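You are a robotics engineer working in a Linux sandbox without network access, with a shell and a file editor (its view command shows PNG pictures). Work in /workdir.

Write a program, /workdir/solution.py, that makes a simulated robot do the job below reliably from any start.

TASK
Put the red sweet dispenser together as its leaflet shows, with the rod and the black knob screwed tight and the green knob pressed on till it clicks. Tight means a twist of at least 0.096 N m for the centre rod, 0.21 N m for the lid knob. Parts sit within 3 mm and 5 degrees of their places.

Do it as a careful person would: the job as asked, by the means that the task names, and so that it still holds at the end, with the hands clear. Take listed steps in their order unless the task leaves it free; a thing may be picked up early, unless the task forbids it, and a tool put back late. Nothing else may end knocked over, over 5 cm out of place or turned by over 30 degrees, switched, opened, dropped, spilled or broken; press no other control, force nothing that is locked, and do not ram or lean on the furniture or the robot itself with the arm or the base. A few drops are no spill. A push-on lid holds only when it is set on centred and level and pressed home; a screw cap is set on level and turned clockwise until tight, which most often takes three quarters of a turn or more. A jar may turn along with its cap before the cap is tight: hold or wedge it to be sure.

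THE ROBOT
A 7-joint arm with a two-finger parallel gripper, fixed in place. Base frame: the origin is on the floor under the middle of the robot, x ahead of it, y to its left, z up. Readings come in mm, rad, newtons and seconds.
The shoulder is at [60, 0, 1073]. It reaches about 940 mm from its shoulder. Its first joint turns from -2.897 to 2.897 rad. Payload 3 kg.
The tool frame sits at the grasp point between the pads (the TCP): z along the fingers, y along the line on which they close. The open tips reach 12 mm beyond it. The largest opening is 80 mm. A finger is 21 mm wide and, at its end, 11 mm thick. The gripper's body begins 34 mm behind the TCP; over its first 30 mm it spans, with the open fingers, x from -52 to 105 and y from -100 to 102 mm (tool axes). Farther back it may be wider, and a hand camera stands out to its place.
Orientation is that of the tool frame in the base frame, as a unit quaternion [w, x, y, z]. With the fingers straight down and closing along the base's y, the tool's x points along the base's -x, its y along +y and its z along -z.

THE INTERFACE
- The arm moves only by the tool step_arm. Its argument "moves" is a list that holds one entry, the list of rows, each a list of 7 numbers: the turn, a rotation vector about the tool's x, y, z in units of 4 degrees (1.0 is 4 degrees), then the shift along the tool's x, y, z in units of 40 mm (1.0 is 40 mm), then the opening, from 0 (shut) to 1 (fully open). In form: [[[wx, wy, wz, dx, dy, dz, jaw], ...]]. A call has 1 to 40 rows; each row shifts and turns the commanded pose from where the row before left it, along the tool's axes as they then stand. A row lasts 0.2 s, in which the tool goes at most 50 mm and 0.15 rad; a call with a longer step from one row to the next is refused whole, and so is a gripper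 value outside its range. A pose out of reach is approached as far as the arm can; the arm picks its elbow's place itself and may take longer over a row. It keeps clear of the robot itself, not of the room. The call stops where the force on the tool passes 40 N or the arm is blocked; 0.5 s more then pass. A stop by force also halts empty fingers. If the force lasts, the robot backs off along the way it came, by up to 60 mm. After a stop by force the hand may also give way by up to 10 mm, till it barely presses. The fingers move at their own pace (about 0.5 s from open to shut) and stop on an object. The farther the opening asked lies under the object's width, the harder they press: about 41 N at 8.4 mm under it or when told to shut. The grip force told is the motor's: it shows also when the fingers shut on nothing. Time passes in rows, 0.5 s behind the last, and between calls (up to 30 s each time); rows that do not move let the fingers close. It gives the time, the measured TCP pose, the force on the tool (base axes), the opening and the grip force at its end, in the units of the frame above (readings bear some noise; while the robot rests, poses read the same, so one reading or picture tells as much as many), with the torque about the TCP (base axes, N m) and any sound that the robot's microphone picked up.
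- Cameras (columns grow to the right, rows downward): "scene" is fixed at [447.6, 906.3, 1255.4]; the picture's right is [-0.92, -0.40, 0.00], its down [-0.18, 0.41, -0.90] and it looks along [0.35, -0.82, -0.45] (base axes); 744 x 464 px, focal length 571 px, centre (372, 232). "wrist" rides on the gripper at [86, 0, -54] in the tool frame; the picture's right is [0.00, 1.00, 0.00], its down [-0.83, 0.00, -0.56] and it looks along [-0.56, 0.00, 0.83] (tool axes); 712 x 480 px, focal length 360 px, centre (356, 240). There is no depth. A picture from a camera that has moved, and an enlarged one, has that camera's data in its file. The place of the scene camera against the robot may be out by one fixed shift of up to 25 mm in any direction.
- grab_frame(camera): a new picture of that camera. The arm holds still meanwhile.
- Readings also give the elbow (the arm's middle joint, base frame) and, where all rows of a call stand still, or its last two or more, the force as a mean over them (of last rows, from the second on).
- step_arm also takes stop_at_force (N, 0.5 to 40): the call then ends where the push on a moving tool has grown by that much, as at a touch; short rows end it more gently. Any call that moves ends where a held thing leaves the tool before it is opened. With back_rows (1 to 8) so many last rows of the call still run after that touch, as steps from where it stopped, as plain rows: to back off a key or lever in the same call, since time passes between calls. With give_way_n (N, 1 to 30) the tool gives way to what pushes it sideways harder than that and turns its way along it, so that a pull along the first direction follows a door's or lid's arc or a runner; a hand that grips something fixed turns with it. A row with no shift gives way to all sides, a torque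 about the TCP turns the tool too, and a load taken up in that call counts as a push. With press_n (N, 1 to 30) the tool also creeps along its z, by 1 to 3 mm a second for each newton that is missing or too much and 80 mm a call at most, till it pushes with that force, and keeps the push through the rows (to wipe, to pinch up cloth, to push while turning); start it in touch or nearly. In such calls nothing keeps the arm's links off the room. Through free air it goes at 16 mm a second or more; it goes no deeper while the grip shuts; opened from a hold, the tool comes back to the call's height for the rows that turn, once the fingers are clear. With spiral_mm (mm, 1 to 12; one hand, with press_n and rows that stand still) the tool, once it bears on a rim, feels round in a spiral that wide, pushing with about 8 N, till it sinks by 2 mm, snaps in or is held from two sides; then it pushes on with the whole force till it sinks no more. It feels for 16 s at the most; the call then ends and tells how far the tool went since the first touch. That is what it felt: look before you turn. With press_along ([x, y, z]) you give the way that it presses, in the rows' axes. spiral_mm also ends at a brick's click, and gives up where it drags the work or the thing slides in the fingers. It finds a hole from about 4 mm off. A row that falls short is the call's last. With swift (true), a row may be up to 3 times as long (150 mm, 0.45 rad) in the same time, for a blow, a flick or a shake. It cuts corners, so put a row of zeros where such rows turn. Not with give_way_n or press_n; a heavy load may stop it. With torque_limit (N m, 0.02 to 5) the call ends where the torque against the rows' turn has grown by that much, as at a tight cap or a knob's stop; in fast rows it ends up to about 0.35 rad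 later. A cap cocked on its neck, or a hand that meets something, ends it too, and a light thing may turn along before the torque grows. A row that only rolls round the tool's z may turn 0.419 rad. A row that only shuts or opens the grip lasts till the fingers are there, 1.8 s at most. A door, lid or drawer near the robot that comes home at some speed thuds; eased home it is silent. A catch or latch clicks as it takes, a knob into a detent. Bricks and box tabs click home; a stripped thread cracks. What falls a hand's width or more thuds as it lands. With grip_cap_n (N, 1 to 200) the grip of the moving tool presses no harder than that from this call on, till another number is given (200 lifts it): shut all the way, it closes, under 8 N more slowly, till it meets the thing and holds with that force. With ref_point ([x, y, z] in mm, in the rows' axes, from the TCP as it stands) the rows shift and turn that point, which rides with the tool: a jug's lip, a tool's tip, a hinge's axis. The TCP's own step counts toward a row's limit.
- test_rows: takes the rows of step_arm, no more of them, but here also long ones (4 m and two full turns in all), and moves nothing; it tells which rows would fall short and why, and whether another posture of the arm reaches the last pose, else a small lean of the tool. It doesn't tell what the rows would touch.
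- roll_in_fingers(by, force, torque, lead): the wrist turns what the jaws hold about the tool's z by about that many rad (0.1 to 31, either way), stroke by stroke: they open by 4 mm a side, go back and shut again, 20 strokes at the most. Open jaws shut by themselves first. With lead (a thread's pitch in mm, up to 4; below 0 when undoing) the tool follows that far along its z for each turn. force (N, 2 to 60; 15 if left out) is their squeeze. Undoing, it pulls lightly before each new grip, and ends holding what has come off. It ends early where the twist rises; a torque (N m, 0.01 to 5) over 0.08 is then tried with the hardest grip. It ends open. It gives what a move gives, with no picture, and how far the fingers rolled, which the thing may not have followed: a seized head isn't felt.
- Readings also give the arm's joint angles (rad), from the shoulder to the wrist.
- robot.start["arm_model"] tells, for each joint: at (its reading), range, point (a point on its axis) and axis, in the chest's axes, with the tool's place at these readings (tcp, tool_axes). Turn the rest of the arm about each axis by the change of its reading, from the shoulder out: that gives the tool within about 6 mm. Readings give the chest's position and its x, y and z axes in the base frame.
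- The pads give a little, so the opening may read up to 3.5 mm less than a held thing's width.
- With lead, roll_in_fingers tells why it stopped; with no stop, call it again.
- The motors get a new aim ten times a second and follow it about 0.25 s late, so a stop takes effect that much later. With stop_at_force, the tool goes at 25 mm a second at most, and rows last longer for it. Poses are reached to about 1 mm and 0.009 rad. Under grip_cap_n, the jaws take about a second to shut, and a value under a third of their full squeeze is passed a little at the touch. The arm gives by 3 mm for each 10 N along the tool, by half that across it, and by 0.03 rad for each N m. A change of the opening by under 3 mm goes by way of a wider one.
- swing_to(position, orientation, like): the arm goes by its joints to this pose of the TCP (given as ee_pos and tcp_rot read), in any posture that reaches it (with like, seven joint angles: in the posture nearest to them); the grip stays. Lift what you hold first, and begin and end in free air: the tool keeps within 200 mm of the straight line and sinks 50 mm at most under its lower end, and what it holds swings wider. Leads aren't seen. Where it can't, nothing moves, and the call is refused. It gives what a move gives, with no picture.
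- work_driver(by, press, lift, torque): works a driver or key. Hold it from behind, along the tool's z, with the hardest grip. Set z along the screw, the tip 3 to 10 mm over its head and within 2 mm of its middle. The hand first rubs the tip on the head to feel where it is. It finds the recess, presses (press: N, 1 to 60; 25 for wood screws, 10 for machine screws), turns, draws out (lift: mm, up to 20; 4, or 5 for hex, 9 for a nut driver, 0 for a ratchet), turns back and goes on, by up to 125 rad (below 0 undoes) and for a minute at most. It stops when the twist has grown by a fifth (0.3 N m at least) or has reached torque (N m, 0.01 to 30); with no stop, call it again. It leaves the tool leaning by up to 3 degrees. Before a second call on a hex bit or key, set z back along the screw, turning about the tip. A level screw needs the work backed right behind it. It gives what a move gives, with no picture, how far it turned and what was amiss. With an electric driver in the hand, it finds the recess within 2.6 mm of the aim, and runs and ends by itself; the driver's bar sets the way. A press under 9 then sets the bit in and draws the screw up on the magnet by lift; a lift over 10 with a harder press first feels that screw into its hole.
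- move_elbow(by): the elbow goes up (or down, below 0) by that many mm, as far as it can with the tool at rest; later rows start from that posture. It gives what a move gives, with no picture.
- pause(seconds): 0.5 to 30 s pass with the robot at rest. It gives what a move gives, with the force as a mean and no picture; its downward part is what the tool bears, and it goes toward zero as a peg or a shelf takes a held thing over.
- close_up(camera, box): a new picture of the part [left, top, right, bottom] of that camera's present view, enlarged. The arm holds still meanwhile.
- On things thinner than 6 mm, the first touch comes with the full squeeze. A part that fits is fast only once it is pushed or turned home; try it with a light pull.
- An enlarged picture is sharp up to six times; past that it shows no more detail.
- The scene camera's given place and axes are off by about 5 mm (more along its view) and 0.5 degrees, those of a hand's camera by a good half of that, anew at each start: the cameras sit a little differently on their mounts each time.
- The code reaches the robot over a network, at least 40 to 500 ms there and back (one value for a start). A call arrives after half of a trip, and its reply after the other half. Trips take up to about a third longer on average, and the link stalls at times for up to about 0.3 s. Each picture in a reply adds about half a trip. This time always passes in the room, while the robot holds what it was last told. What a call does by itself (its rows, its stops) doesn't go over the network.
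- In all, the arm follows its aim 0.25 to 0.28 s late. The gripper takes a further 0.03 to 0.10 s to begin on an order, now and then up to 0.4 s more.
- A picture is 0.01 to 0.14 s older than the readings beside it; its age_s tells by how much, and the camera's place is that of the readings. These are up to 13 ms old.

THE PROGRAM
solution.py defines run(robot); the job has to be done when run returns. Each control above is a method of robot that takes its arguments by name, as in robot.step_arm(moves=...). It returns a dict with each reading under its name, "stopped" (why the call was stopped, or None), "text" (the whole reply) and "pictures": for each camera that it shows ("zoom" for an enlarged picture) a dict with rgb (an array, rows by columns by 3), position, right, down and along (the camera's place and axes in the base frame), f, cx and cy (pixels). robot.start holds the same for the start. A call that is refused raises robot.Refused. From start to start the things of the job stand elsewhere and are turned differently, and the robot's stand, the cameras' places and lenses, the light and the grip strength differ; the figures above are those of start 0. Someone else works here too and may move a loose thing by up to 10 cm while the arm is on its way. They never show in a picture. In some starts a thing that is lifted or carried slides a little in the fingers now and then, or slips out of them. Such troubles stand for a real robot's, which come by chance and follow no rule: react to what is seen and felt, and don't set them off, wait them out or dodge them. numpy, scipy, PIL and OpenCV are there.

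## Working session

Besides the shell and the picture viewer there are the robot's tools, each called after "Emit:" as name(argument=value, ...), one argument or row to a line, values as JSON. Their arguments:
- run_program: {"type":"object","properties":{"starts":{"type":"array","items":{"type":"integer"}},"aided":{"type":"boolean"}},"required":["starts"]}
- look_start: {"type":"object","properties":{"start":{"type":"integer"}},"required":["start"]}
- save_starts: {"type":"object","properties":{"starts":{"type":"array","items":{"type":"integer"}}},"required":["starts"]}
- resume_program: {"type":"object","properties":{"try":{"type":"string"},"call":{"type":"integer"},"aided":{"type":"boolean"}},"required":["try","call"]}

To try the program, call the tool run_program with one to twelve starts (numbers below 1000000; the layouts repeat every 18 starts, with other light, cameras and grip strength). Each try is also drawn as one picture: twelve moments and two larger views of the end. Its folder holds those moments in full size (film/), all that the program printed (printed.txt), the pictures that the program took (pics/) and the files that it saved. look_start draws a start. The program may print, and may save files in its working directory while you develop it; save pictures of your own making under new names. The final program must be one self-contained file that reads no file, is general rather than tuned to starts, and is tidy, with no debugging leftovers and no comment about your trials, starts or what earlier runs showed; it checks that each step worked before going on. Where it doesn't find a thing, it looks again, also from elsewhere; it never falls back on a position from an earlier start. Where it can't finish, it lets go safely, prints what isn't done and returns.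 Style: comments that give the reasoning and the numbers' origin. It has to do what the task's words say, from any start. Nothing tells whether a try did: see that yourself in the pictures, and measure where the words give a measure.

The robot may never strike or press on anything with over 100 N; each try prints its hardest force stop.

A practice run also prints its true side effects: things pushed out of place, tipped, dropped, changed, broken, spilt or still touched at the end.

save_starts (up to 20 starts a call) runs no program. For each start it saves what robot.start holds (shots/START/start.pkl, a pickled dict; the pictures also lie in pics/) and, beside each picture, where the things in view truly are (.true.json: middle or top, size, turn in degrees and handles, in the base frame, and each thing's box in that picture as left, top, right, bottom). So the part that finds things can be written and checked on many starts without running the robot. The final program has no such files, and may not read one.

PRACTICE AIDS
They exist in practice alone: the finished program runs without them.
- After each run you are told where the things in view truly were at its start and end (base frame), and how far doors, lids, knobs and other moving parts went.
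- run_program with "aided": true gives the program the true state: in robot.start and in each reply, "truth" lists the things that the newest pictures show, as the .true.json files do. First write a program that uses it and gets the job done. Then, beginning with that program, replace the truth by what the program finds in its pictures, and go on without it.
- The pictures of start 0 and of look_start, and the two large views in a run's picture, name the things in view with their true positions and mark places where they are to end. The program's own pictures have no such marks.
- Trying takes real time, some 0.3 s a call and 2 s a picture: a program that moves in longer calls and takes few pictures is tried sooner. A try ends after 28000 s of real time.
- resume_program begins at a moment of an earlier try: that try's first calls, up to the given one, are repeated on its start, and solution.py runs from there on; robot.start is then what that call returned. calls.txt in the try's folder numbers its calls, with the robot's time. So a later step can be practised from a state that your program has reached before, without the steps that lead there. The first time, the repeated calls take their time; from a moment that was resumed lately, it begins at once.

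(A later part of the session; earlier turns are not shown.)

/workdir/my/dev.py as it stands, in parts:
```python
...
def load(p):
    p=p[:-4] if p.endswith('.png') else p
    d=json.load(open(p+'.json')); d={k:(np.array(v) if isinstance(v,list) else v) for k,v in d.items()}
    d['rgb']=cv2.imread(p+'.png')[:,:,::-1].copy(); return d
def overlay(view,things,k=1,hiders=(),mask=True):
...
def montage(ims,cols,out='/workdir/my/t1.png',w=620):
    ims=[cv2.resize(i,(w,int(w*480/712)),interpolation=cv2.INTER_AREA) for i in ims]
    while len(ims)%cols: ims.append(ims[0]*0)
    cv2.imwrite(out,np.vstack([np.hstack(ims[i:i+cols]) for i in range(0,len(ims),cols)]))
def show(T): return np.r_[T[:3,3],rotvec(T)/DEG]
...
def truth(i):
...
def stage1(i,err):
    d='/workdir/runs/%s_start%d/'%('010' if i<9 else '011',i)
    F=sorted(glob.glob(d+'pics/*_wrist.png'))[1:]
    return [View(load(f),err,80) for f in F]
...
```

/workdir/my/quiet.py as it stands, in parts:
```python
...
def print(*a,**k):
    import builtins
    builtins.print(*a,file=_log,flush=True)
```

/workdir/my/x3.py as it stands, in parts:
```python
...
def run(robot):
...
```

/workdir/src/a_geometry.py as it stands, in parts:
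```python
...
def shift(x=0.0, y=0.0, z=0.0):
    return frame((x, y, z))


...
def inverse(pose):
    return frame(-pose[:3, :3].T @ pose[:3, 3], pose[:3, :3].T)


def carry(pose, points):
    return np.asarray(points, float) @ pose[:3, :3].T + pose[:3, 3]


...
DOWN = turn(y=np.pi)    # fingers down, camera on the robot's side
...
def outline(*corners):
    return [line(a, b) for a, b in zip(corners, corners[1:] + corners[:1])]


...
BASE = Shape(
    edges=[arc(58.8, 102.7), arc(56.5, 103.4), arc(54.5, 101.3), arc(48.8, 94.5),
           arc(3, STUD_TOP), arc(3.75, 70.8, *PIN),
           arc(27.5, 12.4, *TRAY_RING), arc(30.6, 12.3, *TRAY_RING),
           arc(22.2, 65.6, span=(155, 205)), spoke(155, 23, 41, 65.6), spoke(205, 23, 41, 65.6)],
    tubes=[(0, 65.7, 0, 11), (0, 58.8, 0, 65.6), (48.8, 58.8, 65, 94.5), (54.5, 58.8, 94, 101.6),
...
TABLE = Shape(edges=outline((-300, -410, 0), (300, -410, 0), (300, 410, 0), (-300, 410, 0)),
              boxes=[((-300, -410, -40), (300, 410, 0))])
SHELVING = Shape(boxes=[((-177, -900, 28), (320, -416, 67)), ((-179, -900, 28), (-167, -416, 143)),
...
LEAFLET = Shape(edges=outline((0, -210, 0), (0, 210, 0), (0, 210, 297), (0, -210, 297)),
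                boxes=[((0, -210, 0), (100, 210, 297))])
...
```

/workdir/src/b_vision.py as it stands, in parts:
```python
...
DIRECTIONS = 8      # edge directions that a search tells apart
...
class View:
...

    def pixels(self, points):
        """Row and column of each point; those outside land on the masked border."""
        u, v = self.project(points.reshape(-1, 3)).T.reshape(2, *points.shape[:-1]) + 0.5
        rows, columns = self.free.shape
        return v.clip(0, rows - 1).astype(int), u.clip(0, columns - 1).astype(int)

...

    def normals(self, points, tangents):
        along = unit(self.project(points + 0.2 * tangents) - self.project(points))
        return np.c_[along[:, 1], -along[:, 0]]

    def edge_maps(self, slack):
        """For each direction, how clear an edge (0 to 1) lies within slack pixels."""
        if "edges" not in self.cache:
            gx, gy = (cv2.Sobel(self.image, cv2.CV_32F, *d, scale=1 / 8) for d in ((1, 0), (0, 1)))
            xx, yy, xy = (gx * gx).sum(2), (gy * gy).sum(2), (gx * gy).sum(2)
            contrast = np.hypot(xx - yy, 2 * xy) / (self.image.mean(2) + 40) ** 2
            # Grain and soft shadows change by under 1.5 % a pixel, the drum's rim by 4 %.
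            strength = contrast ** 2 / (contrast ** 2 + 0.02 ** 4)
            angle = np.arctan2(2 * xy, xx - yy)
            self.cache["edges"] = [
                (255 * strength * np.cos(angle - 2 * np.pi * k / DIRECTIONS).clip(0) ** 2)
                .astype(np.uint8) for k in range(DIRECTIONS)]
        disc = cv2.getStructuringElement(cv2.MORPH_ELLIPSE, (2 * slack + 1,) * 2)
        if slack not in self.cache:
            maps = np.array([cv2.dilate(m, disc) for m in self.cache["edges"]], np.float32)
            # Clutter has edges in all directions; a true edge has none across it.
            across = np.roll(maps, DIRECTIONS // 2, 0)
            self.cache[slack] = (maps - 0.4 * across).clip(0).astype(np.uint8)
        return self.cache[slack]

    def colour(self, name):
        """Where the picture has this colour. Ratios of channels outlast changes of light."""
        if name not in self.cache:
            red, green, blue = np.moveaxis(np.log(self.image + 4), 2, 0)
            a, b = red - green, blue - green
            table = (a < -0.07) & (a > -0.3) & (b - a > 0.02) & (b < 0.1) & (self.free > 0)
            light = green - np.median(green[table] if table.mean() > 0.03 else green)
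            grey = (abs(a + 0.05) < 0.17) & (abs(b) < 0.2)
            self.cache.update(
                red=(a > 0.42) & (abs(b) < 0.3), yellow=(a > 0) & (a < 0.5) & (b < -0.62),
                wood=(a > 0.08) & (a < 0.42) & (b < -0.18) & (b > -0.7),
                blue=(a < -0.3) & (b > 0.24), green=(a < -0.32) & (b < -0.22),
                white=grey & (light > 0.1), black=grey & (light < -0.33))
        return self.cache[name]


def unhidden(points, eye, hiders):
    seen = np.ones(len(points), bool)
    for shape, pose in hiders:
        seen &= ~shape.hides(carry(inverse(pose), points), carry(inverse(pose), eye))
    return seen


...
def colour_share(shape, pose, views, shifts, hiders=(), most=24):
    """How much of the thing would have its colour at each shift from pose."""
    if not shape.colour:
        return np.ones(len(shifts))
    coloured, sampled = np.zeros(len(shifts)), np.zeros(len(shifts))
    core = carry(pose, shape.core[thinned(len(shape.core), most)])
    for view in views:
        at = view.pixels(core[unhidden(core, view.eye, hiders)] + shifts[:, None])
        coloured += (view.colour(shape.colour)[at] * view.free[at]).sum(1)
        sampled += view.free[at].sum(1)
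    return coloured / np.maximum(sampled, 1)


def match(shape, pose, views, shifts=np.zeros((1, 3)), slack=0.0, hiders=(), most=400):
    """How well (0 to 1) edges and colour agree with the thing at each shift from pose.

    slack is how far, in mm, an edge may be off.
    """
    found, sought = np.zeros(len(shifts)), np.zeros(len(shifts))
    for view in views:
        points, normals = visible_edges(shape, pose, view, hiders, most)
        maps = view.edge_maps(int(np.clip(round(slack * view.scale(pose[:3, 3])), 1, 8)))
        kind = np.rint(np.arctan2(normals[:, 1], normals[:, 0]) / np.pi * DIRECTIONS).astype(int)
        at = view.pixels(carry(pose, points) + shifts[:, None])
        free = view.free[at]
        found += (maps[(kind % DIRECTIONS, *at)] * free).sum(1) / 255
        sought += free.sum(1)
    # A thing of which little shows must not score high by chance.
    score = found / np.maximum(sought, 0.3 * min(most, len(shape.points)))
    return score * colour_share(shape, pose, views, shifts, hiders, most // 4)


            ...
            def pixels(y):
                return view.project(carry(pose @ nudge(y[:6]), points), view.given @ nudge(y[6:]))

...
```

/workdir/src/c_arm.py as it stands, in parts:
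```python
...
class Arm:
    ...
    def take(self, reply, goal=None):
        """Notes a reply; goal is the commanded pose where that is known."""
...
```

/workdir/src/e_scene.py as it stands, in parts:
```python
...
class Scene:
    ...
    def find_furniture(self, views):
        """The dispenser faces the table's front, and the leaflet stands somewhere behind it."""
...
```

```bash
cd /workdir; cat src/f_job.py my/debug.py my/dev.py my/t8.py
```

```text
# ---------------------------------------------------------------- the job

PITCH = 1.25        # both threads are M8
FINGER_ROOM = 9.0   # between each open finger and the part on the way down
HOVER = 50.0        # above the grip: the fingertips are then clear of the tallest stud


class Job(Scene):
    """Picks the parts up one by one and puts them in their places."""

    def awkwardness(self, poses, opening, obstacles, rises):
        """For tool poses and those above them: 0 with room all round, infinite where they don't fit."""
        poses = np.array(poses)
        points = hand_points(opening)
        body, fingers = points[:len(HAND)], points[len(HAND):]
        around = [o for o in obstacles if o[0] is not TABLE]
        cost = 0.1 * abs(posture(poses)[2])
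        for rise in rises:
            live = np.flatnonzero(np.isfinite(cost))
            if not len(live):
                break
            raised = shift(z=rise) @ poses[live]
            rooms = np.array([clearance(raised, body, obstacles), clearance(raised, fingers, around)])
            cramped = (1 - rooms / [[20], [8]]).clip(0).sum(0) / len(rises)
            fits = (rooms.min(0) > 0.5) & (clearance(raised, fingers, [(TABLE, self.places[TABLE])]) > 0.5)
            cost[live] += np.where(fits, 2 * cramped, np.inf)
        return cost

    def best_seating(self, part, grip):
        """(cost, pose of the part) for the best turn of the part in its seat."""
        seats = [self.site @ part.seat @ s for s in ([np.eye(4)] if part.shape is GUARD else spins(10))]
        tools = np.array(seats) @ grip
        cost = self.awkwardness(tools, part.width + 8, self.things(part.shape),
                                (0, part.entry - part.seat[2, 3] + 8, HOVER))
        if part.torque:
            # The first stroke of a screw is longest from the far end of the wrist's range.
            cost += 0.5 * (posture(tools)[2] - ROLL_LIMITS[0])
        return cost.min(), seats[cost.argmin()]

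    def choose_grip(self, part, pose):
        """The tool's pose on the part that suits both where it is and where it goes.

        The hand leans about the line on which its fingers close, which a round grip allows.
        """
        best = (np.inf, None)
        for lean in sorted(np.arange(-45, 46, 5) * DEG, key=abs):
            height = part.floor + 1.5 + 11.5 * np.cos(lean) + 10.5 * abs(np.sin(lean))
            leaning = abs(lean) * (5 if part.torque else 1.5)
            for wall in {part.wall, -part.wall} if leaning < best[0] else ():
                grips = np.array(spins(10)) @ shift(0, wall, height) @ hand(0, lean)
                cost = leaning + self.awkwardness(pose @ grips, part.width + 2 * FINGER_ROOM,
                                                  self.things(part.shape), (0, 20, HOVER))
                for k in np.argsort(cost)[:len(cost) if part.shape is GUARD else 1]:
                    if cost[k] < best[0]:
                        total = cost[k] + self.best_seating(part, grips[k])[0]
                        best = min(best, (total, grips[k]), key=lambda b: b[0])
        LOG("grip", best[0], best[1] is not None and polar(pose @ best[1]) / (DEG, 1, 1, DEG, DEG, DEG))
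        if best[1] is None:
            raise Setback("no grip suits it")
        return best[1]

    def holds(self, part):
        """The pads give by up to 3.5 mm; shut on nothing they read 0."""
        return max(part.width - 4.5, 0.8) < self.arm.width < part.width + 3

    def pick_up(self, part):
        arm, shape = self.arm, part.shape
        pose = self.locate(part)
        grip = self.choose_grip(part, pose)
        self.go(shift(z=HOVER) @ pose @ grip)
        # A last look, in case it was moved while the arm was on its way.
        views = [arm.look(carry(pose, shape.middle), shape.radius + 15)]
        hiders = self.hiders(shape)
        seen = best_match(shape, [pose], views, grid(6, 0.5), 0.5, hiders)[1]
        seen = fit(shape, seen, views, spread(shape, LEVEL / 2), hiders, (1, 0.8, 0.6, 0.6))
        score = match(shape, seen, views, slack=0.6, hiders=hiders)[0]
        LOG("last look", round(score, 2), show(inverse(pose) @ seen))
        if score < part.sure:
            raise Setback("it isn't where it was")
        pose = self.places[shape] = seen
        arm.grip(part.width + 2 * FINGER_ROOM)
        if not arm.follow([shift(z=25) @ pose @ grip, pose @ grip], 4, stop_at_force=5):
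            raise Setback("the fingers met something")
        arm.grip(0)
        LOG("gripped", arm.width, arm.reply["grip_force"], arm.force, show(inverse(pose @ grip) @ arm.pose))
        if not self.holds(part):
            raise Setback("the fingers didn't shut on it")
        # The fingers centre what they grip.
        held = inverse(arm.pose) @ pose
        self.load = (shape, shift(y=-carry(held, grip[:3, 3])[1]) @ held)
        del self.places[shape]
        self.check_load(part)
        if not arm.follow([shift(z=30) @ arm.aim], 4, stop_at_force=10):
            raise Setback("it didn't come up freely")

    def check_load(self, part):
        """Looks whether the part has slid in the fingers; returns the picture."""
        arm, shape = self.arm, part.shape
        if not self.holds(part):
            raise Setback("it slipped out of the fingers")
        view = arm.look(carry(arm.pose @ self.load[1], shape.middle), shape.radius + 60)
        pose = arm.pose @ self.load[1]
        before = match(shape, pose, [view], slack=0.5)[0]
        # Between two pads it can only shift along them and pivot.
        pivots = [arm.pose @ turn(y=a * DEG) @ self.load[1] for a in range(-30, 31, 2)]
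        seen = best_match(shape, pivots, [view], grid(12, 1, arm.pose[:3, 0], arm.pose[:3, 2]), 0.6)[1]
        seen = fit(shape, seen, [view], spread(shape, FREE / 2), windows=(1.2, 1, 0.8, 0.6, 0.6))
        after = match(shape, seen, [view], slack=0.5)[0]
        LOG("  in hand %.2f -> %.2f" % (before, after), show(inverse(arm.pose) @ seen @ inverse(self.load[1])))
        if after > before + 0.1:
            self.load = (shape, inverse(arm.pose) @ seen)
        return view

    def foot(self):
        """The held part's foot, in the dispenser's frame."""
        return carry(inverse(self.site) @ self.arm.pose, self.load[1][:3, 3])

    def bring(self, part):
        """Holds the part just over its seat, level and centred."""
        arm = self.arm
        for _ in range(4):
            held = self.load[1]
            cost, seat = self.best_seating(part, inverse(held))
            if not np.isfinite(cost):
                raise Setback("it can't be put in as it is held")
            site, over = self.site, shift(z=part.entry - part.seat[2, 3] + 7)
            self.go(over @ seat @ inverse(held))
            self.track_dispenser([self.check_load(part)], doubt=0.05)
            if self.load[1] is held and apart(site, self.site) < 3:
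                return
        raise Setback("it keeps sliding in the fingers")

    def press(self, force, rows=8, **options):
        """Pushes straight down, however the hand leans."""
        down = -self.arm.aim[2, :3]
        self.arm.follow([self.arm.aim], rest=rows, press_n=force, press_along=down.tolist(), **options)
        LOG("  press", force, options, self.foot(), self.arm.force, self.arm.reply["stopped"], EXTRA(self.arm.reply))

    def lower(self, part, height):
        """Lowers the part to this height of its foot, or till it bears on something."""
        arm = self.arm
        # Only shifts: a turn, however small, would leave the hand up to half a degree off.
        centred = shift(*self.site[:3, :3] @ np.r_[(part.seat[:3, 3] - self.foot())[:2], -1])
        start = centred @ shift(*arm.pose[:3, 3] - arm.aim[:3, 3]) @ arm.aim
        arm.follow([start, shift(z=height - self.foot()[2]) @ start], 1.5, stop_at_force=5)
        LOG("  lowered", self.foot(), arm.force, bool(arm.reply["stopped"]))

    def insert(self, part):
        depth = part.seat[2, 3]
        self.lower(part, depth - 3)
        for options in ({}, {"spiral_mm": 3}, {"spiral_mm": 3}):
            if self.foot()[2] > depth + 1.5:
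                self.press(8, 15, **options)
        if self.foot()[2] > depth + 1.5:
            raise Setback("it doesn't go down")

    def is_fast(self):
        """A light pull: 2 mm give 5 N or more on what is fast, and a part weighs under 2 N."""
        arm = self.arm
        start = arm.aim
        arm.follow([shift(z=4) @ start], 0.4, stop_at_force=4)
        LOG("  pull", self.foot(), arm.force, arm.reply["stopped"])
        fast = bool(arm.reply["stopped"])
        arm.follow([start], 1)
        return fast

    def snap_on(self, part):
        self.lower(part, part.seat[2, 3] - 3)
        for force in (8, 14, 20, 26):
            self.press(force, 10)
        self.is_fast()

    def screw_on(self, part):
        arm = self.arm
        self.lower(part, part.entry - 4)
        self.press(4)
        axis = shift(*carry(arm.pose, self.load[1][:3, 3]))
        stroke = ROLL_LIMITS[1] - 0.35 - arm.reply["joint angles"][6]
        turned = [axis @ shift(z=-PITCH * a / 2 / np.pi) @ turn(z=-a) @ inverse(axis) @ arm.aim
                  for a in np.linspace(0, stroke, 36)[1:]]
        arm.follow(turned, turn_step=0.145, press_n=4, press_along=(-arm.aim[2, :3]).tolist())
        LOG("  stroke", stroke, self.foot(), arm.force, arm.reply["stopped"], arm.reply["moment"])
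        self.is_fast()
        height = self.foot()[2] + part.floor + 13
        arm.grip(part.width + 12)
        self.load = None
        arm.follow([self.site @ shift(z=height) @ hand(heading(inverse(self.site) @ arm.aim @ DOWN))], 2)
        for _ in range(3):
            arm.take(arm.robot.roll_in_fingers(by=31, force=15, torque=part.torque, lead=PITCH))
            arm.jaw = arm.width / 80
            LOG("  roll", show(inverse(self.site) @ arm.pose @ DOWN), arm.reply["stopped"], EXTRA(arm.reply))
            if arm.reply["stopped"]:
                break

    def let_go(self, part):
        """Opens just enough for the narrow well, and draws the hand straight up."""
        arm = self.arm
        if self.load:
            arm.grip(part.width + 8)
            self.load = None
        arm.follow([shift(z=HOVER) @ arm.aim], 5, stop_at_force=8)
        arm.grip(80)

    def check_seat(self, part):
        shape = part.shape
        self.places[shape] = seat = self.site @ part.seat
        views = [self.arm.look()]
        self.track_dispenser(views)
        seat, hiders = self.site @ part.seat, self.hiders(shape)
        pose = fit(shape, seat, views, spread(shape, FREE / 2), hiders)
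        LOG("seated", part.name, match(shape, seat, views, slack=0.7, hiders=hiders),
            match(shape, pose, views, slack=0.7, hiders=hiders), show(inverse(seat) @ pose), self.arm.reply["time"])
        del self.places[shape]
        self.fitted.append(part)

    def put_in(self, part):
        self.pick_up(part)
        self.bring(part)
        if part.torque:
            self.screw_on(part)
        elif part.shape is GREEN_KNOB:
            self.snap_on(part)
        else:
            self.insert(part)
        self.let_go(part)
        self.check_seat(part)

    def work(self):
        self.arm.grip(80)
        first = self.find_dispenser()
        self.find_furniture([first])
        views = self.measure_dispenser()
        self.find_furniture([first, views[0]])
        LOG("furniture", show(inverse(self.site) @ self.places[TABLE]), LEAFLET in self.places and show(inverse(self.site) @ self.places[LEAFLET]))
        self.note_all(self.survey())
        for part in PARTS:
            for attempt in range(3):
                try:
                    self.put_in(part)
                    break
                except Setback as trouble:
                    LOG("SETBACK", part.name, trouble, self.arm.width)
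                    if self.load and self.holds(part):
                        return
                    if self.load:
                        self.places[part.shape] = shift(*self.arm.pose[:2, 3], self.site[2, 3])
                    self.load = None
                    self.arm.grip(self.arm.width + 10)
                    self.arm.follow([shift(z=40) @ self.arm.aim], 5, stop_at_force=8)
            else:
                return


def run(robot):
    Job(Arm(robot)).work()


np.set_printoptions(precision=2, suppress=True, linewidth=200, legacy="1.25")
_log = open("log.txt", "w")
def LOG(*a): print(*a, file=_log, flush=True)
def show(T): return np.r_[T[:3, 3], rotvec(T) / DEG]
def EXTRA(r): return [l[:150] for l in r['text'].split('\n') if l.split(':')[0] not in ('time','ee_pos','tcp_rot','force','moment','grip_width','grip_force','joint angles','elbow','chest position','chest axes','mean force','truth','stops so far') and not l.startswith(('joints allow','stopped'))]
NAMES = {p.shape: p.name for p in PARTS} | {BOARD: "board"}
import glob,sys,os,json
for _f in sorted(glob.glob('/workdir/src/*.py')): exec(compile(open(_f).read(),_f,'exec'))
np.set_printoptions(precision=2,suppress=True,linewidth=170)
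def load(p):
    p=p[:-4] if p.endswith('.png') else p
    d=json.load(open(p+'.json')); d={k:(np.array(v) if isinstance(v,list) else v) for k,v in d.items()}
    d['rgb']=cv2.imread(p+'.png')[:,:,::-1].copy(); return d
def overlay(view,things,k=1,hiders=(),mask=True):
    im=cv2.resize(view.image[:,:,::-1],None,fx=k,fy=k,interpolation=cv2.INTER_CUBIC).clip(0,255)
    im=(255*(im/255)**.65).astype(np.uint8)
    if mask:
        cs,_=cv2.findContours(cv2.resize(view.free,None,fx=k,fy=k,interpolation=cv2.INTER_NEAREST),cv2.RETR_LIST,cv2.CHAIN_APPROX_NONE); cv2.drawContours(im,cs,-1,(255,0,255),1)
    for sh,T in things:
        p,n=visible_edges(sh,T,view,hiders,200)
        for q in view.project(carry(T,p)):
            if abs(q).max()<3000: cv2.circle(im,(int(((q[0]+.5)*k-.5)*16),int(((q[1]+.5)*k-.5)*16)),13,(255,255,0),-1,cv2.LINE_AA,4)
    return im
def montage(ims,cols,out='/workdir/my/t1.png',w=620):
    ims=[cv2.resize(i,(w,int(w*480/712)),interpolation=cv2.INTER_AREA) for i in ims]
    while len(ims)%cols: ims.append(ims[0]*0)
    cv2.imwrite(out,np.vstack([np.hstack(ims[i:i+cols]) for i in range(0,len(ims),cols)]))
def show(T): return np.r_[T[:3,3],rotvec(T)/DEG]
def resid(shape_edges,base_shape,T,views,w=0.8,hiders=()):
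    """per-curve radial / vertical correction"""
    for e in shape_edges:
        sh=Shape(edges=[e],tubes=base_shape.tubes,boxes=base_shape.boxes,opaque=base_shape.opaque); A=[];b=[];W=[];N=0
        for v in views:
            p,t=sh.edges(carry(inverse(T),v.eye),9999)
            if not len(p): continue
            s=v.shows(carry(T,p))
            for o,oT in hiders: s&=~o.hides(carry(inverse(oT)@T,p),carry(inverse(oT),v.eye))
            p,t=p[s],t[s]
            if len(p)<3: continue
            n=v.normals(carry(T,p),t@T[:3,:3].T); at=v.project(carry(T,p)); sc=v.scale(T[:3,3])
            m,wt=nearest_edges(v,at,n,max(1.5,w*sc)); out=np.cross(t,UP)
            A.append(np.array([((v.project(carry(T,p+d))-at)*n).sum(1) for d in (out,UP,np.array([1,0,0]),np.array([0,1,0]))]).T/sc); b.append(m/sc); W.append(wt); N+=len(p)
        if not A: continue
        A,b,W=np.vstack(A),np.concatenate(b),np.concatenate(W); x=np.zeros(4)
        for i in range(10):
            ww=W/(1+((b-A@x)/.2)**2)**2; x=np.linalg.solve((A.T*ww)@A+.3*np.eye(4),(A.T*ww)@b)
        print('  curve',e[0][0],'dr,dz,dx,dy',x,'mad %.2f'%np.median(abs(b-A@x)),'w %.2f'%W.mean(),N)
_B={0:(694,81,-90),2:(363,477,-45),9:(544,81,-90),14:(644,31,-90)}
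_P={0:(838,-143,-83),1:(699,-182,-77),2:(620,339,-46),3:(437,-602,-134),4:(742,157,-48),5:(551,454,-53),6:(605,397,-42),7:(634,397,-44),8:(552,294,-45),9:(633,-155,-90),10:(633,351,-54),11:(610,377,-20),12:(591,423,-41),13:(620,357,-55),14:(738,-230,-85),15:(503,419,-59),16:(537,500,-45),17:(317,-466,-125)}
def truth(i):
    t={}
    for f in glob.glob(f'/workdir/shots/{i}/pics/*.true.json'):
        for x in json.load(open(f))['things']: t[x['name']]=x
    b=_B.get(i) or (*t['dispenser base']['centre'][:2],t['dispenser base']['yaw'])
    out={'site':shift(b[0],b[1],740)@turn(z=(b[2]+90)*DEG)@shift(39.5,23.5),'peg board':shift(*_P[i][:2],740)@turn(z=_P[i][2]*DEG)}
    for n,x in t.items():
        if n not in('dispenser base','peg board'):
            T=shift(*x['centre'][:2],x['foot_top_z'][0])@turn(z=(x['yaw']+90)*DEG)
            out[n]=T@shift(12) if n=='guard plate' else T
    return out
def stage1(i,err):
    d='/workdir/runs/%s_start%d/'%('010' if i<9 else '011',i)
    F=sorted(glob.glob(d+'pics/*_wrist.png'))[1:]
    return [View(load(f),err,80) for f in F]
def resid2(curves,solid,items,w=0.8,dof=(1,1,0,0)):
    """items: (pose, view, hiders); per-curve correction over all of them"""
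    for e in curves:
        sh=Shape(edges=[e],tubes=solid.tubes,boxes=solid.boxes,opaque=solid.opaque); A=[];b=[];W=[]
        for T,v,hiders in items:
            p,t=sh.edges(carry(inverse(T),v.eye),9999)
            if not len(p): continue
            s=v.shows(carry(T,p))
            for o,oT in hiders: s&=~o.hides(carry(inverse(oT)@T,p),carry(inverse(oT),v.eye))
            p,t=p[s],t[s]
            if len(p)<3: continue
            n=v.normals(carry(T,p),t@T[:3,:3].T); at=v.project(carry(T,p)); sc=v.scale(T[:3,3])
            m,wt=nearest_edges(v,at,n,max(1.5,w*sc)); out=np.cross(t,UP)
            A.append(np.array([((v.project(carry(T,p+d))-at)*n).sum(1) for d in (out,UP,np.array([1,0,0]),np.array([0,1,0]))]).T/sc*dof); b.append(m/sc); W.append(wt)
        if not A: continue
        A,b,W=np.vstack(A),np.concatenate(b),np.concatenate(W); x=np.zeros(4)
        for i in range(10):
            ww=W/(1+((b-A@x)/.25)**2)**2; x=np.linalg.solve((A.T*ww)@A+.3*np.eye(4),(A.T*ww)@b)
        print('  curve',e[0][0],'dr,dz,dx,dy',x,'mad %.2f'%np.median(abs(b-A@x)),'w %.2f'%W.mean(),len(W))
LOG=print
NAMES = {p.shape: p.name for p in PARTS} | {BOARD: "board"}
TNAMES={'drive gear':GEAR,'portion wheel':WHEEL,'guard plate':GUARD,'dispenser drum':DRUM,'dispenser lid':LID,'catch cup':CUP,'centre rod':ROD,'lid knob':BLACK_KNOB,'turning knob':GREEN_KNOB,'peg board':BOARD}
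np.set_printoptions(legacy='1.25')
exec(open('/workdir/my/dev.py').read())
import pickle,time
C=pickle.load(open('my/cals.pkl','rb'))
for i in map(int,sys.argv[1:]):
    site,err=C[i]; V=stage1(i,err); t=truth(i); t0=time.time()
    S=Job(None); S.places={BASE:site}; S.find_furniture(V[:1])
    print(i,show(inverse(site)@S.places[TABLE])[[0,1,5]],show(inverse(site)@S.places[LEAFLET])[[0,1,2,5]],round(time.time()-t0,1))
    V=V[6:]+V[:2]; line_=''
    for n,sh in sorted(TNAMES.items(),key=lambda x:(x[1].colour is None,x[1] is BLACK_KNOB,x[1] is not BOARD)):
        F=S.candidates(sh,V); R=[(s,length(T[:2,3]-t[n][:2,3])) for s,T in F]
        if F: S.places[sh]=F[0][1]
        good=[r for r in R if r[1]<12]; bad=[r for r in R if r[1]>=12]
        line_+=' %s %.2f(%.0f)/%.2f'%(NAMES[sh][:5],*(good[0] if good else (0,99)),bad[0][0] if bad else 0)
    print('  ',line_,round(time.time()-t0))
```

View /workdir/start0/pics/000_scene.png

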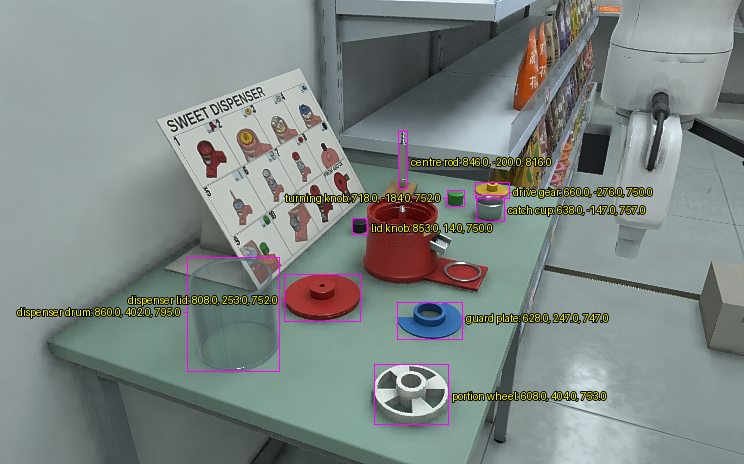

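```bash
cd /workdir; ls runs runs/010_start4 runs/010_start4/pics; cat my/tile.py; python3 my/tile.py my/t1.png 3 0.8 0 $(ls runs/010_start4/pics/*_wrist.png | tail -n +2)
```

```text
runs:
002_start0
003_start1
004_start1
005_start1
006_start1
007_start1
008_start1
009_start1
010_start0
010_start1
010_start2
010_start3
010_start4
010_start5
010_start6
010_start7
010_start8
011_start10
011_start11
011_start12
011_start13
011_start14
011_start15
011_start16
011_start17
011_start9

runs/010_start4:
cal.npy
calls.txt
film
film.png
pics
printed.txt
solution.py

runs/010_start4/pics:
000_scene.json
000_scene.png
000_wrist.json
000_wrist.png
003_wrist.json
003_wrist.png
006_wrist.json
006_wrist.png
008_wrist.json
008_wrist.png
011_wrist.json
011_wrist.png
013_wrist.json
013_wrist.png
016_wrist.json
016_wrist.png
018_wrist.json
018_wrist.png
021_wrist.json
021_wrist.png
024_wrist.json
024_wrist.png
import sys,cv2,numpy as np
# tile.py out cols scale rot files...
out,cols,sc,rot=sys.argv[1],int(sys.argv[2]),float(sys.argv[3]),int(sys.argv[4])
ims=[]
for f in sys.argv[5:]:
    im=cv2.imread(f)
    if rot: im=im[::-1,::-1].copy()
    W,H=int(712*sc),int(480*sc)
    k=min(W/im.shape[1],H/im.shape[0])
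    im=cv2.resize(im,(int(im.shape[1]*k),int(im.shape[0]*k)),interpolation=cv2.INTER_AREA)
    c=np.zeros((H,W,3),np.uint8); c[:im.shape[0],:im.shape[1]]=im
    cv2.putText(c,f.split('/')[-1][:-4],(4,H-6),0,0.5,(0,255,255),1)
    ims.append(c)
while len(ims)%cols: ims.append(ims[0]*0)
cv2.imwrite(out,np.vstack([np.hstack(ims[i:i+cols]) for i in range(0,len(ims),cols)]))
```

View /workdir/my/t1.png

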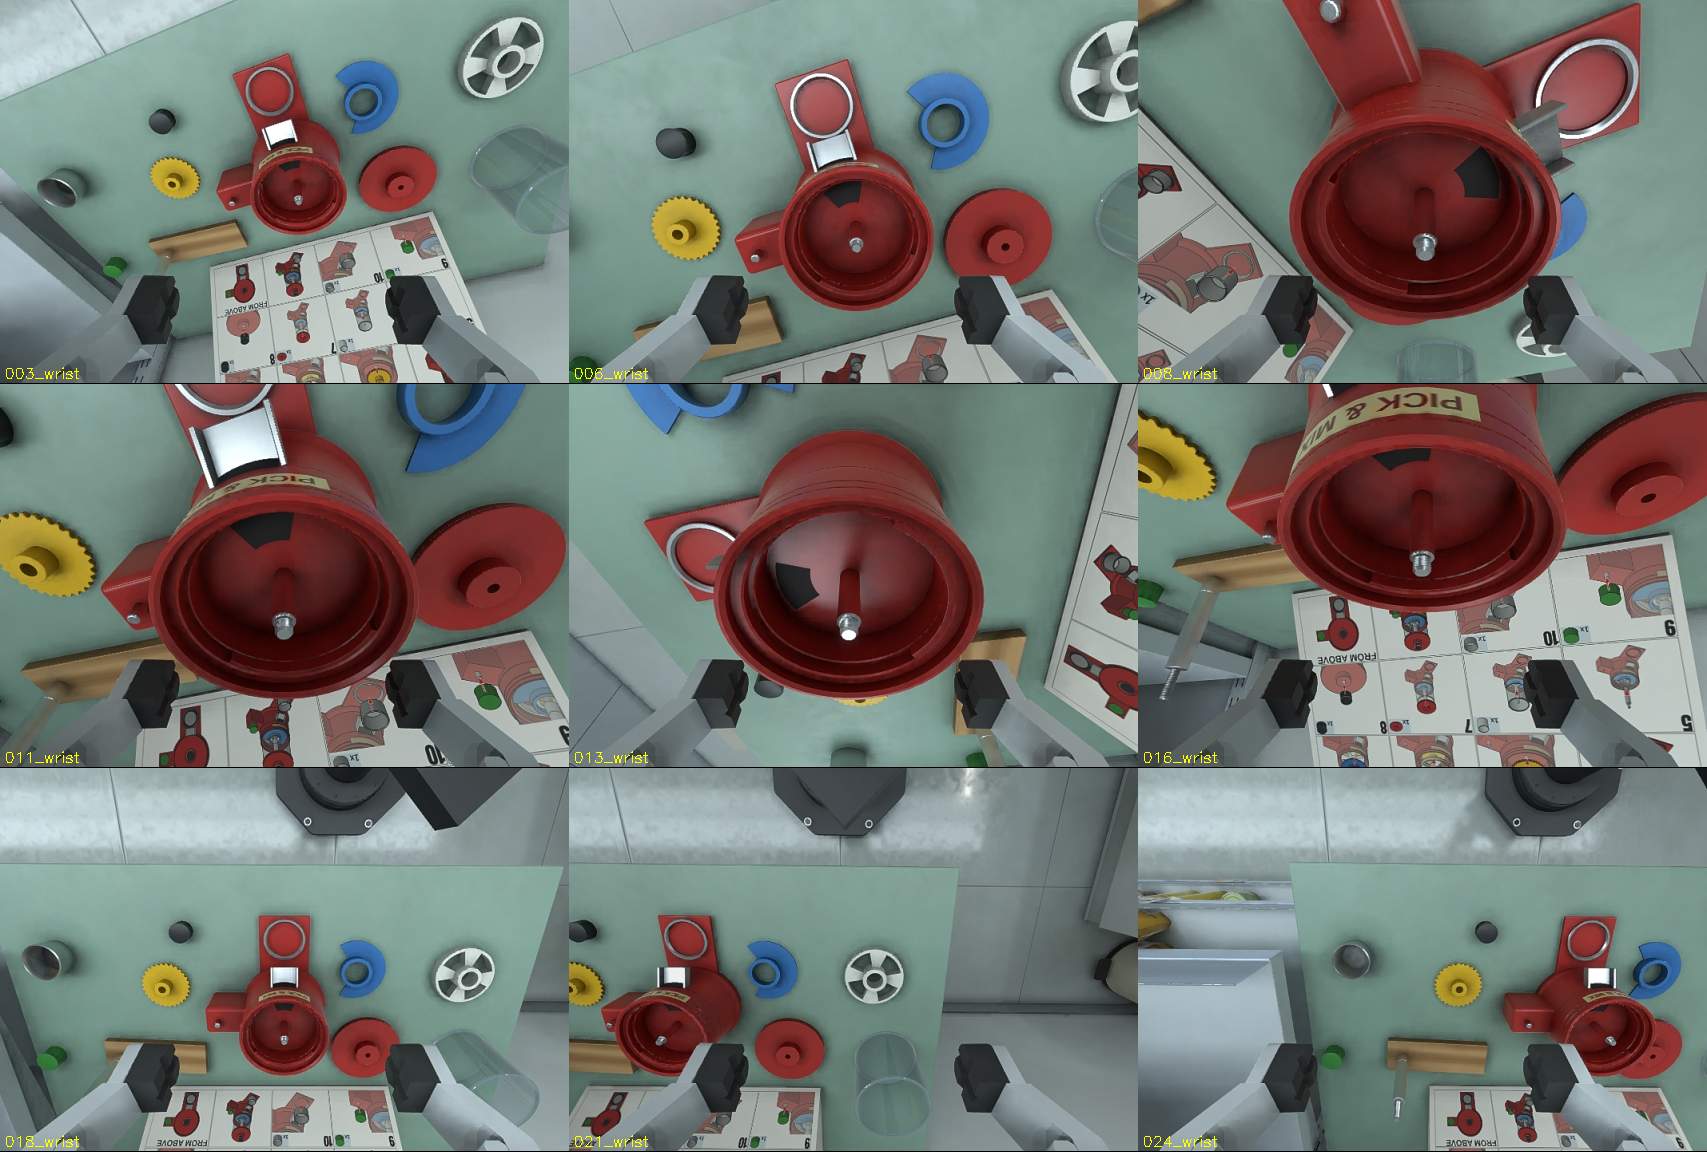

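```bash
cd /workdir; python3 - <<'E'
import re
s=open('src/a_geometry.py').read()
s=s.replace('''              boxes=[((-300, -410, -40), (300, 410, 0))])''','''              boxes=[((-300, -410, -40), (300, 410, 0))], colour="table",
              core=outline((-285, -395, 0), (0, -395, 0), (0, 395, 0), (-285, 395, 0)))''')
open('src/a_geometry.py','w').write(s)
s=open('src/b_vision.py').read()
s=s.replace('''                white=grey & (light > 0.1), black=grey & (light < -0.33))''','''                white=grey & (light > 0.1), black=grey & (light < -0.33), table=table)''')
open('src/b_vision.py','w').write(s)
E
cat > my/t10.py <<'E'
exec(open('/workdir/my/dev.py').read())
import pickle,time
C=pickle.load(open('my/cals.pkl','rb'))
for i in range(18):
    site,err=C[i]; V=stage1(i,err*0); t=truth(i); t0=time.time(); out=[]
    for W in (V[:1],[V[0],V[6]]):
        S=Job(None); S.places={BASE:site}; S.find_furniture(W)
        out+=[show(inverse(site)@S.places[TABLE])[[0,1,5]].round(1),match(TABLE,S.places[TABLE],W,slack=3).round(2)]
    print(i,*out,show(inverse(site)@S.places[LEAFLET])[[0,1,2,5]].round(),show(inverse(site)@V[6].tool@DOWN).round(),round(time.time()-t0,1))
E
export OMP_NUM_THREADS=1 OPENBLAS_NUM_THREADS=1; python3 my/t10.py
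```

```text
Still running in the background as job /tmp/bash_jobs.1000/f42d967c4369 (pid 2867).
```

```bash
cat /tmp/bash_jobs.1000/f42d967c4369/stdout /tmp/bash_jobs.1000/f42d967c4369/stderr; ps aux --sort=-%cpu | head -5
```

```text
USER       PID %CPU %MEM    VSZ   RSS TTY      STAT START   TIME COMMAND
agent     2996  5.5  0.1   7112  4224 ?        R    09:49   0:00 ps aux --sort=-%cpu
root      2745  0.3  0.0      0     0 ?        I    09:33   0:03 [kdamond.0]
```

```bash
kill -- -$(cat /tmp/bash_jobs.1000/f42d967c4369/pid); cd /workdir; cat > my/t11.py <<'E'
exec(open('/workdir/my/dev.py').read())
import pickle,time,cProfile,pstats
C=pickle.load(open('my/cals.pkl','rb'))
i=4
site,err=C[i]; V=stage1(i,err*0)
S=Job(None); S.places={BASE:site}
cProfile.run('S.find_furniture([V[0],V[6]])','/tmp/p')
pstats.Stats('/tmp/p').sort_stats('tottime').print_stats(8)
print(show(inverse(site)@S.places[TABLE]))
E
export OMP_NUM_THREADS=1 OPENBLAS_NUM_THREADS=1; timeout 200 python3 my/t11.py | tail -20
```

```text
Mon Dec 21 09:50:08 2026    /tmp/p

         39486 function calls in 28.066 seconds

   Ordered by: internal time
   List reduced from 183 to 8 due to restriction <8>

   ncalls  tottime  percall  cumtime  percall filename:lineno(function)
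      396   10.875    0.027   16.946    0.043 /workdir/src/b_vision.py:44(project)
      963    6.012    0.006    6.013    0.006 /workdir/src/a_geometry.py:43(carry)
       42    4.529    0.108   27.958    0.666 /workdir/src/b_vision.py:134(match)
       84    1.794    0.021    3.349    0.040 /workdir/src/b_vision.py:65(edge_maps)
       42    0.727    0.017    1.944    0.046 /workdir/src/b_vision.py:121(colour_share)
      662    0.665    0.001    0.665    0.001 {method 'astype' of 'numpy.ndarray' objects}


[-130.34  -24.      0.      0.      0.      0.63]
```

```bash
cd /workdir; python3 - <<'E'
s=open('src/b_vision.py').read()
old=s[s.index('    def pixels(self, points):'):s.index('    def normals(self')]
new='''    def pixels(self, points, shifts=np.zeros((1, 3))):
        """Flat pixel numbers for each shift and point; those outside land on the masked border."""
        back = inverse(self.pose)
        x, y, depth = (carry(back, points).T.astype(np.float32)[:, None]
                       + (back[:3, :3] @ shifts.T).astype(np.float32)[..., None])
        scale = np.float32(self.f) / np.maximum(depth, 1)
        rows, columns = self.free.shape
        u, v = ((a * scale + float(c + 0.5)).clip(0, n - 1).astype(np.int32)
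                for a, c, n in zip((x, y), self.centre, (columns, rows)))
        return v * columns + u

    def shows(self, points):
        return self.free.take(self.pixels(points)[0]) > 0

'''
s=s.replace(old,new)
s=s.replace('''        at = view.pixels(core[unhidden(core, view.eye, hiders)] + shifts[:, None])
        coloured += (view.colour(shape.colour)[at] * view.free[at]).sum(1)
        sampled += view.free[at].sum(1)''','''        at = view.pixels(core[unhidden(core, view.eye, hiders)], shifts)
        free = view.free.take(at)
        coloured += (view.colour(shape.colour).take(at) * free).sum(1)
        sampled += free.sum(1)''')
s=s.replace('''        at = view.pixels(carry(pose, points) + shifts[:, None])
        free = view.free[at]
        found += (maps[(kind % DIRECTIONS, *at)] * free).sum(1) / 255''','''        at = view.pixels(carry(pose, points), shifts)
        free = view.free.take(at)
        found += (maps.take(at + kind % DIRECTIONS * view.free.size) * free).sum(1) / 255''')
s=s.replace('''        disc = cv2.getStructuringElement(cv2.MORPH_ELLIPSE, (2 * slack + 1,) * 2)
        if slack not in self.cache:
            maps = np.array([cv2.dilate(m, disc) for m in self.cache["edges"]], np.float32)
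            # Clutter has edges in all directions; a true edge has none across it.
            across = np.roll(maps, DIRECTIONS // 2, 0)
            self.cache[slack] = (maps - 0.4 * across).clip(0).astype(np.uint8)''','''        if slack not in self.cache:
            disc = cv2.getStructuringElement(cv2.MORPH_ELLIPSE, (2 * slack + 1,) * 2)
            maps = [cv2.dilate(m, disc) for m in self.cache["edges"]]
            # Clutter has edges in all directions; a true edge has none across it.
            self.cache[slack] = np.array([cv2.addWeighted(m, 1, maps[k - DIRECTIONS // 2], -0.4, 0)
                                          for k, m in enumerate(maps)])''')
open('src/b_vision.py','w').write(s)
E
cat >> my/t11.py <<'E'
W=[V[0],V[6]]
good=site@shift(85,-18)
print([match(TABLE,T,[w],slack=3) for T in (good,S.places[TABLE]) for w in W],[colour_share(TABLE,T,[w],np.zeros((1,3))) for T in (good,S.places[TABLE]) for w in W])
montage([overlay(w,[(TABLE,T)]) for T in (good,S.places[TABLE]) for w in W]+[np.dstack([w.colour('table')*255]*3).astype(np.uint8) for w in W],2)
E
export OMP_NUM_THREADS=1 OPENBLAS_NUM_THREADS=1; timeout 200 python3 my/t11.py | tail -20
```

```text
Mon Dec 21 09:50:37 2026    /tmp/p

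         39930 function calls in 4.999 seconds

   Ordered by: internal time
   List reduced from 181 to 8 due to restriction <8>

   ncalls  tottime  percall  cumtime  percall filename:lineno(function)
      138    1.364    0.010    2.644    0.019 /workdir/src/b_vision.py:52(pixels)
      266    0.983    0.004    0.983    0.004 {method 'take' of 'numpy.ndarray' objects}
      414    0.732    0.002    1.243    0.003 /workdir/src/b_vision.py:59(<genexpr>)
       42    0.400    0.010    4.875    0.116 /workdir/src/b_vision.py:140(match)
     1330    0.381    0.000    0.381    0.000 {method 'reduce' of 'numpy.ufunc' objects}
      936    0.261    0.000    0.261    0.000 {method 'astype' of 'numpy.ndarray' objects}
       84    0.088    0.001    0.259    0.003 /workdir/src/b_vision.py:70(edge_maps)


[-130.34  -24.      0.      0.      0.      0.63]
[array([0.29]), array([0.4]), array([0.63]), array([0.74])] [array([0.67]), array([0.8]), array([1.]), array([0.89])]
```

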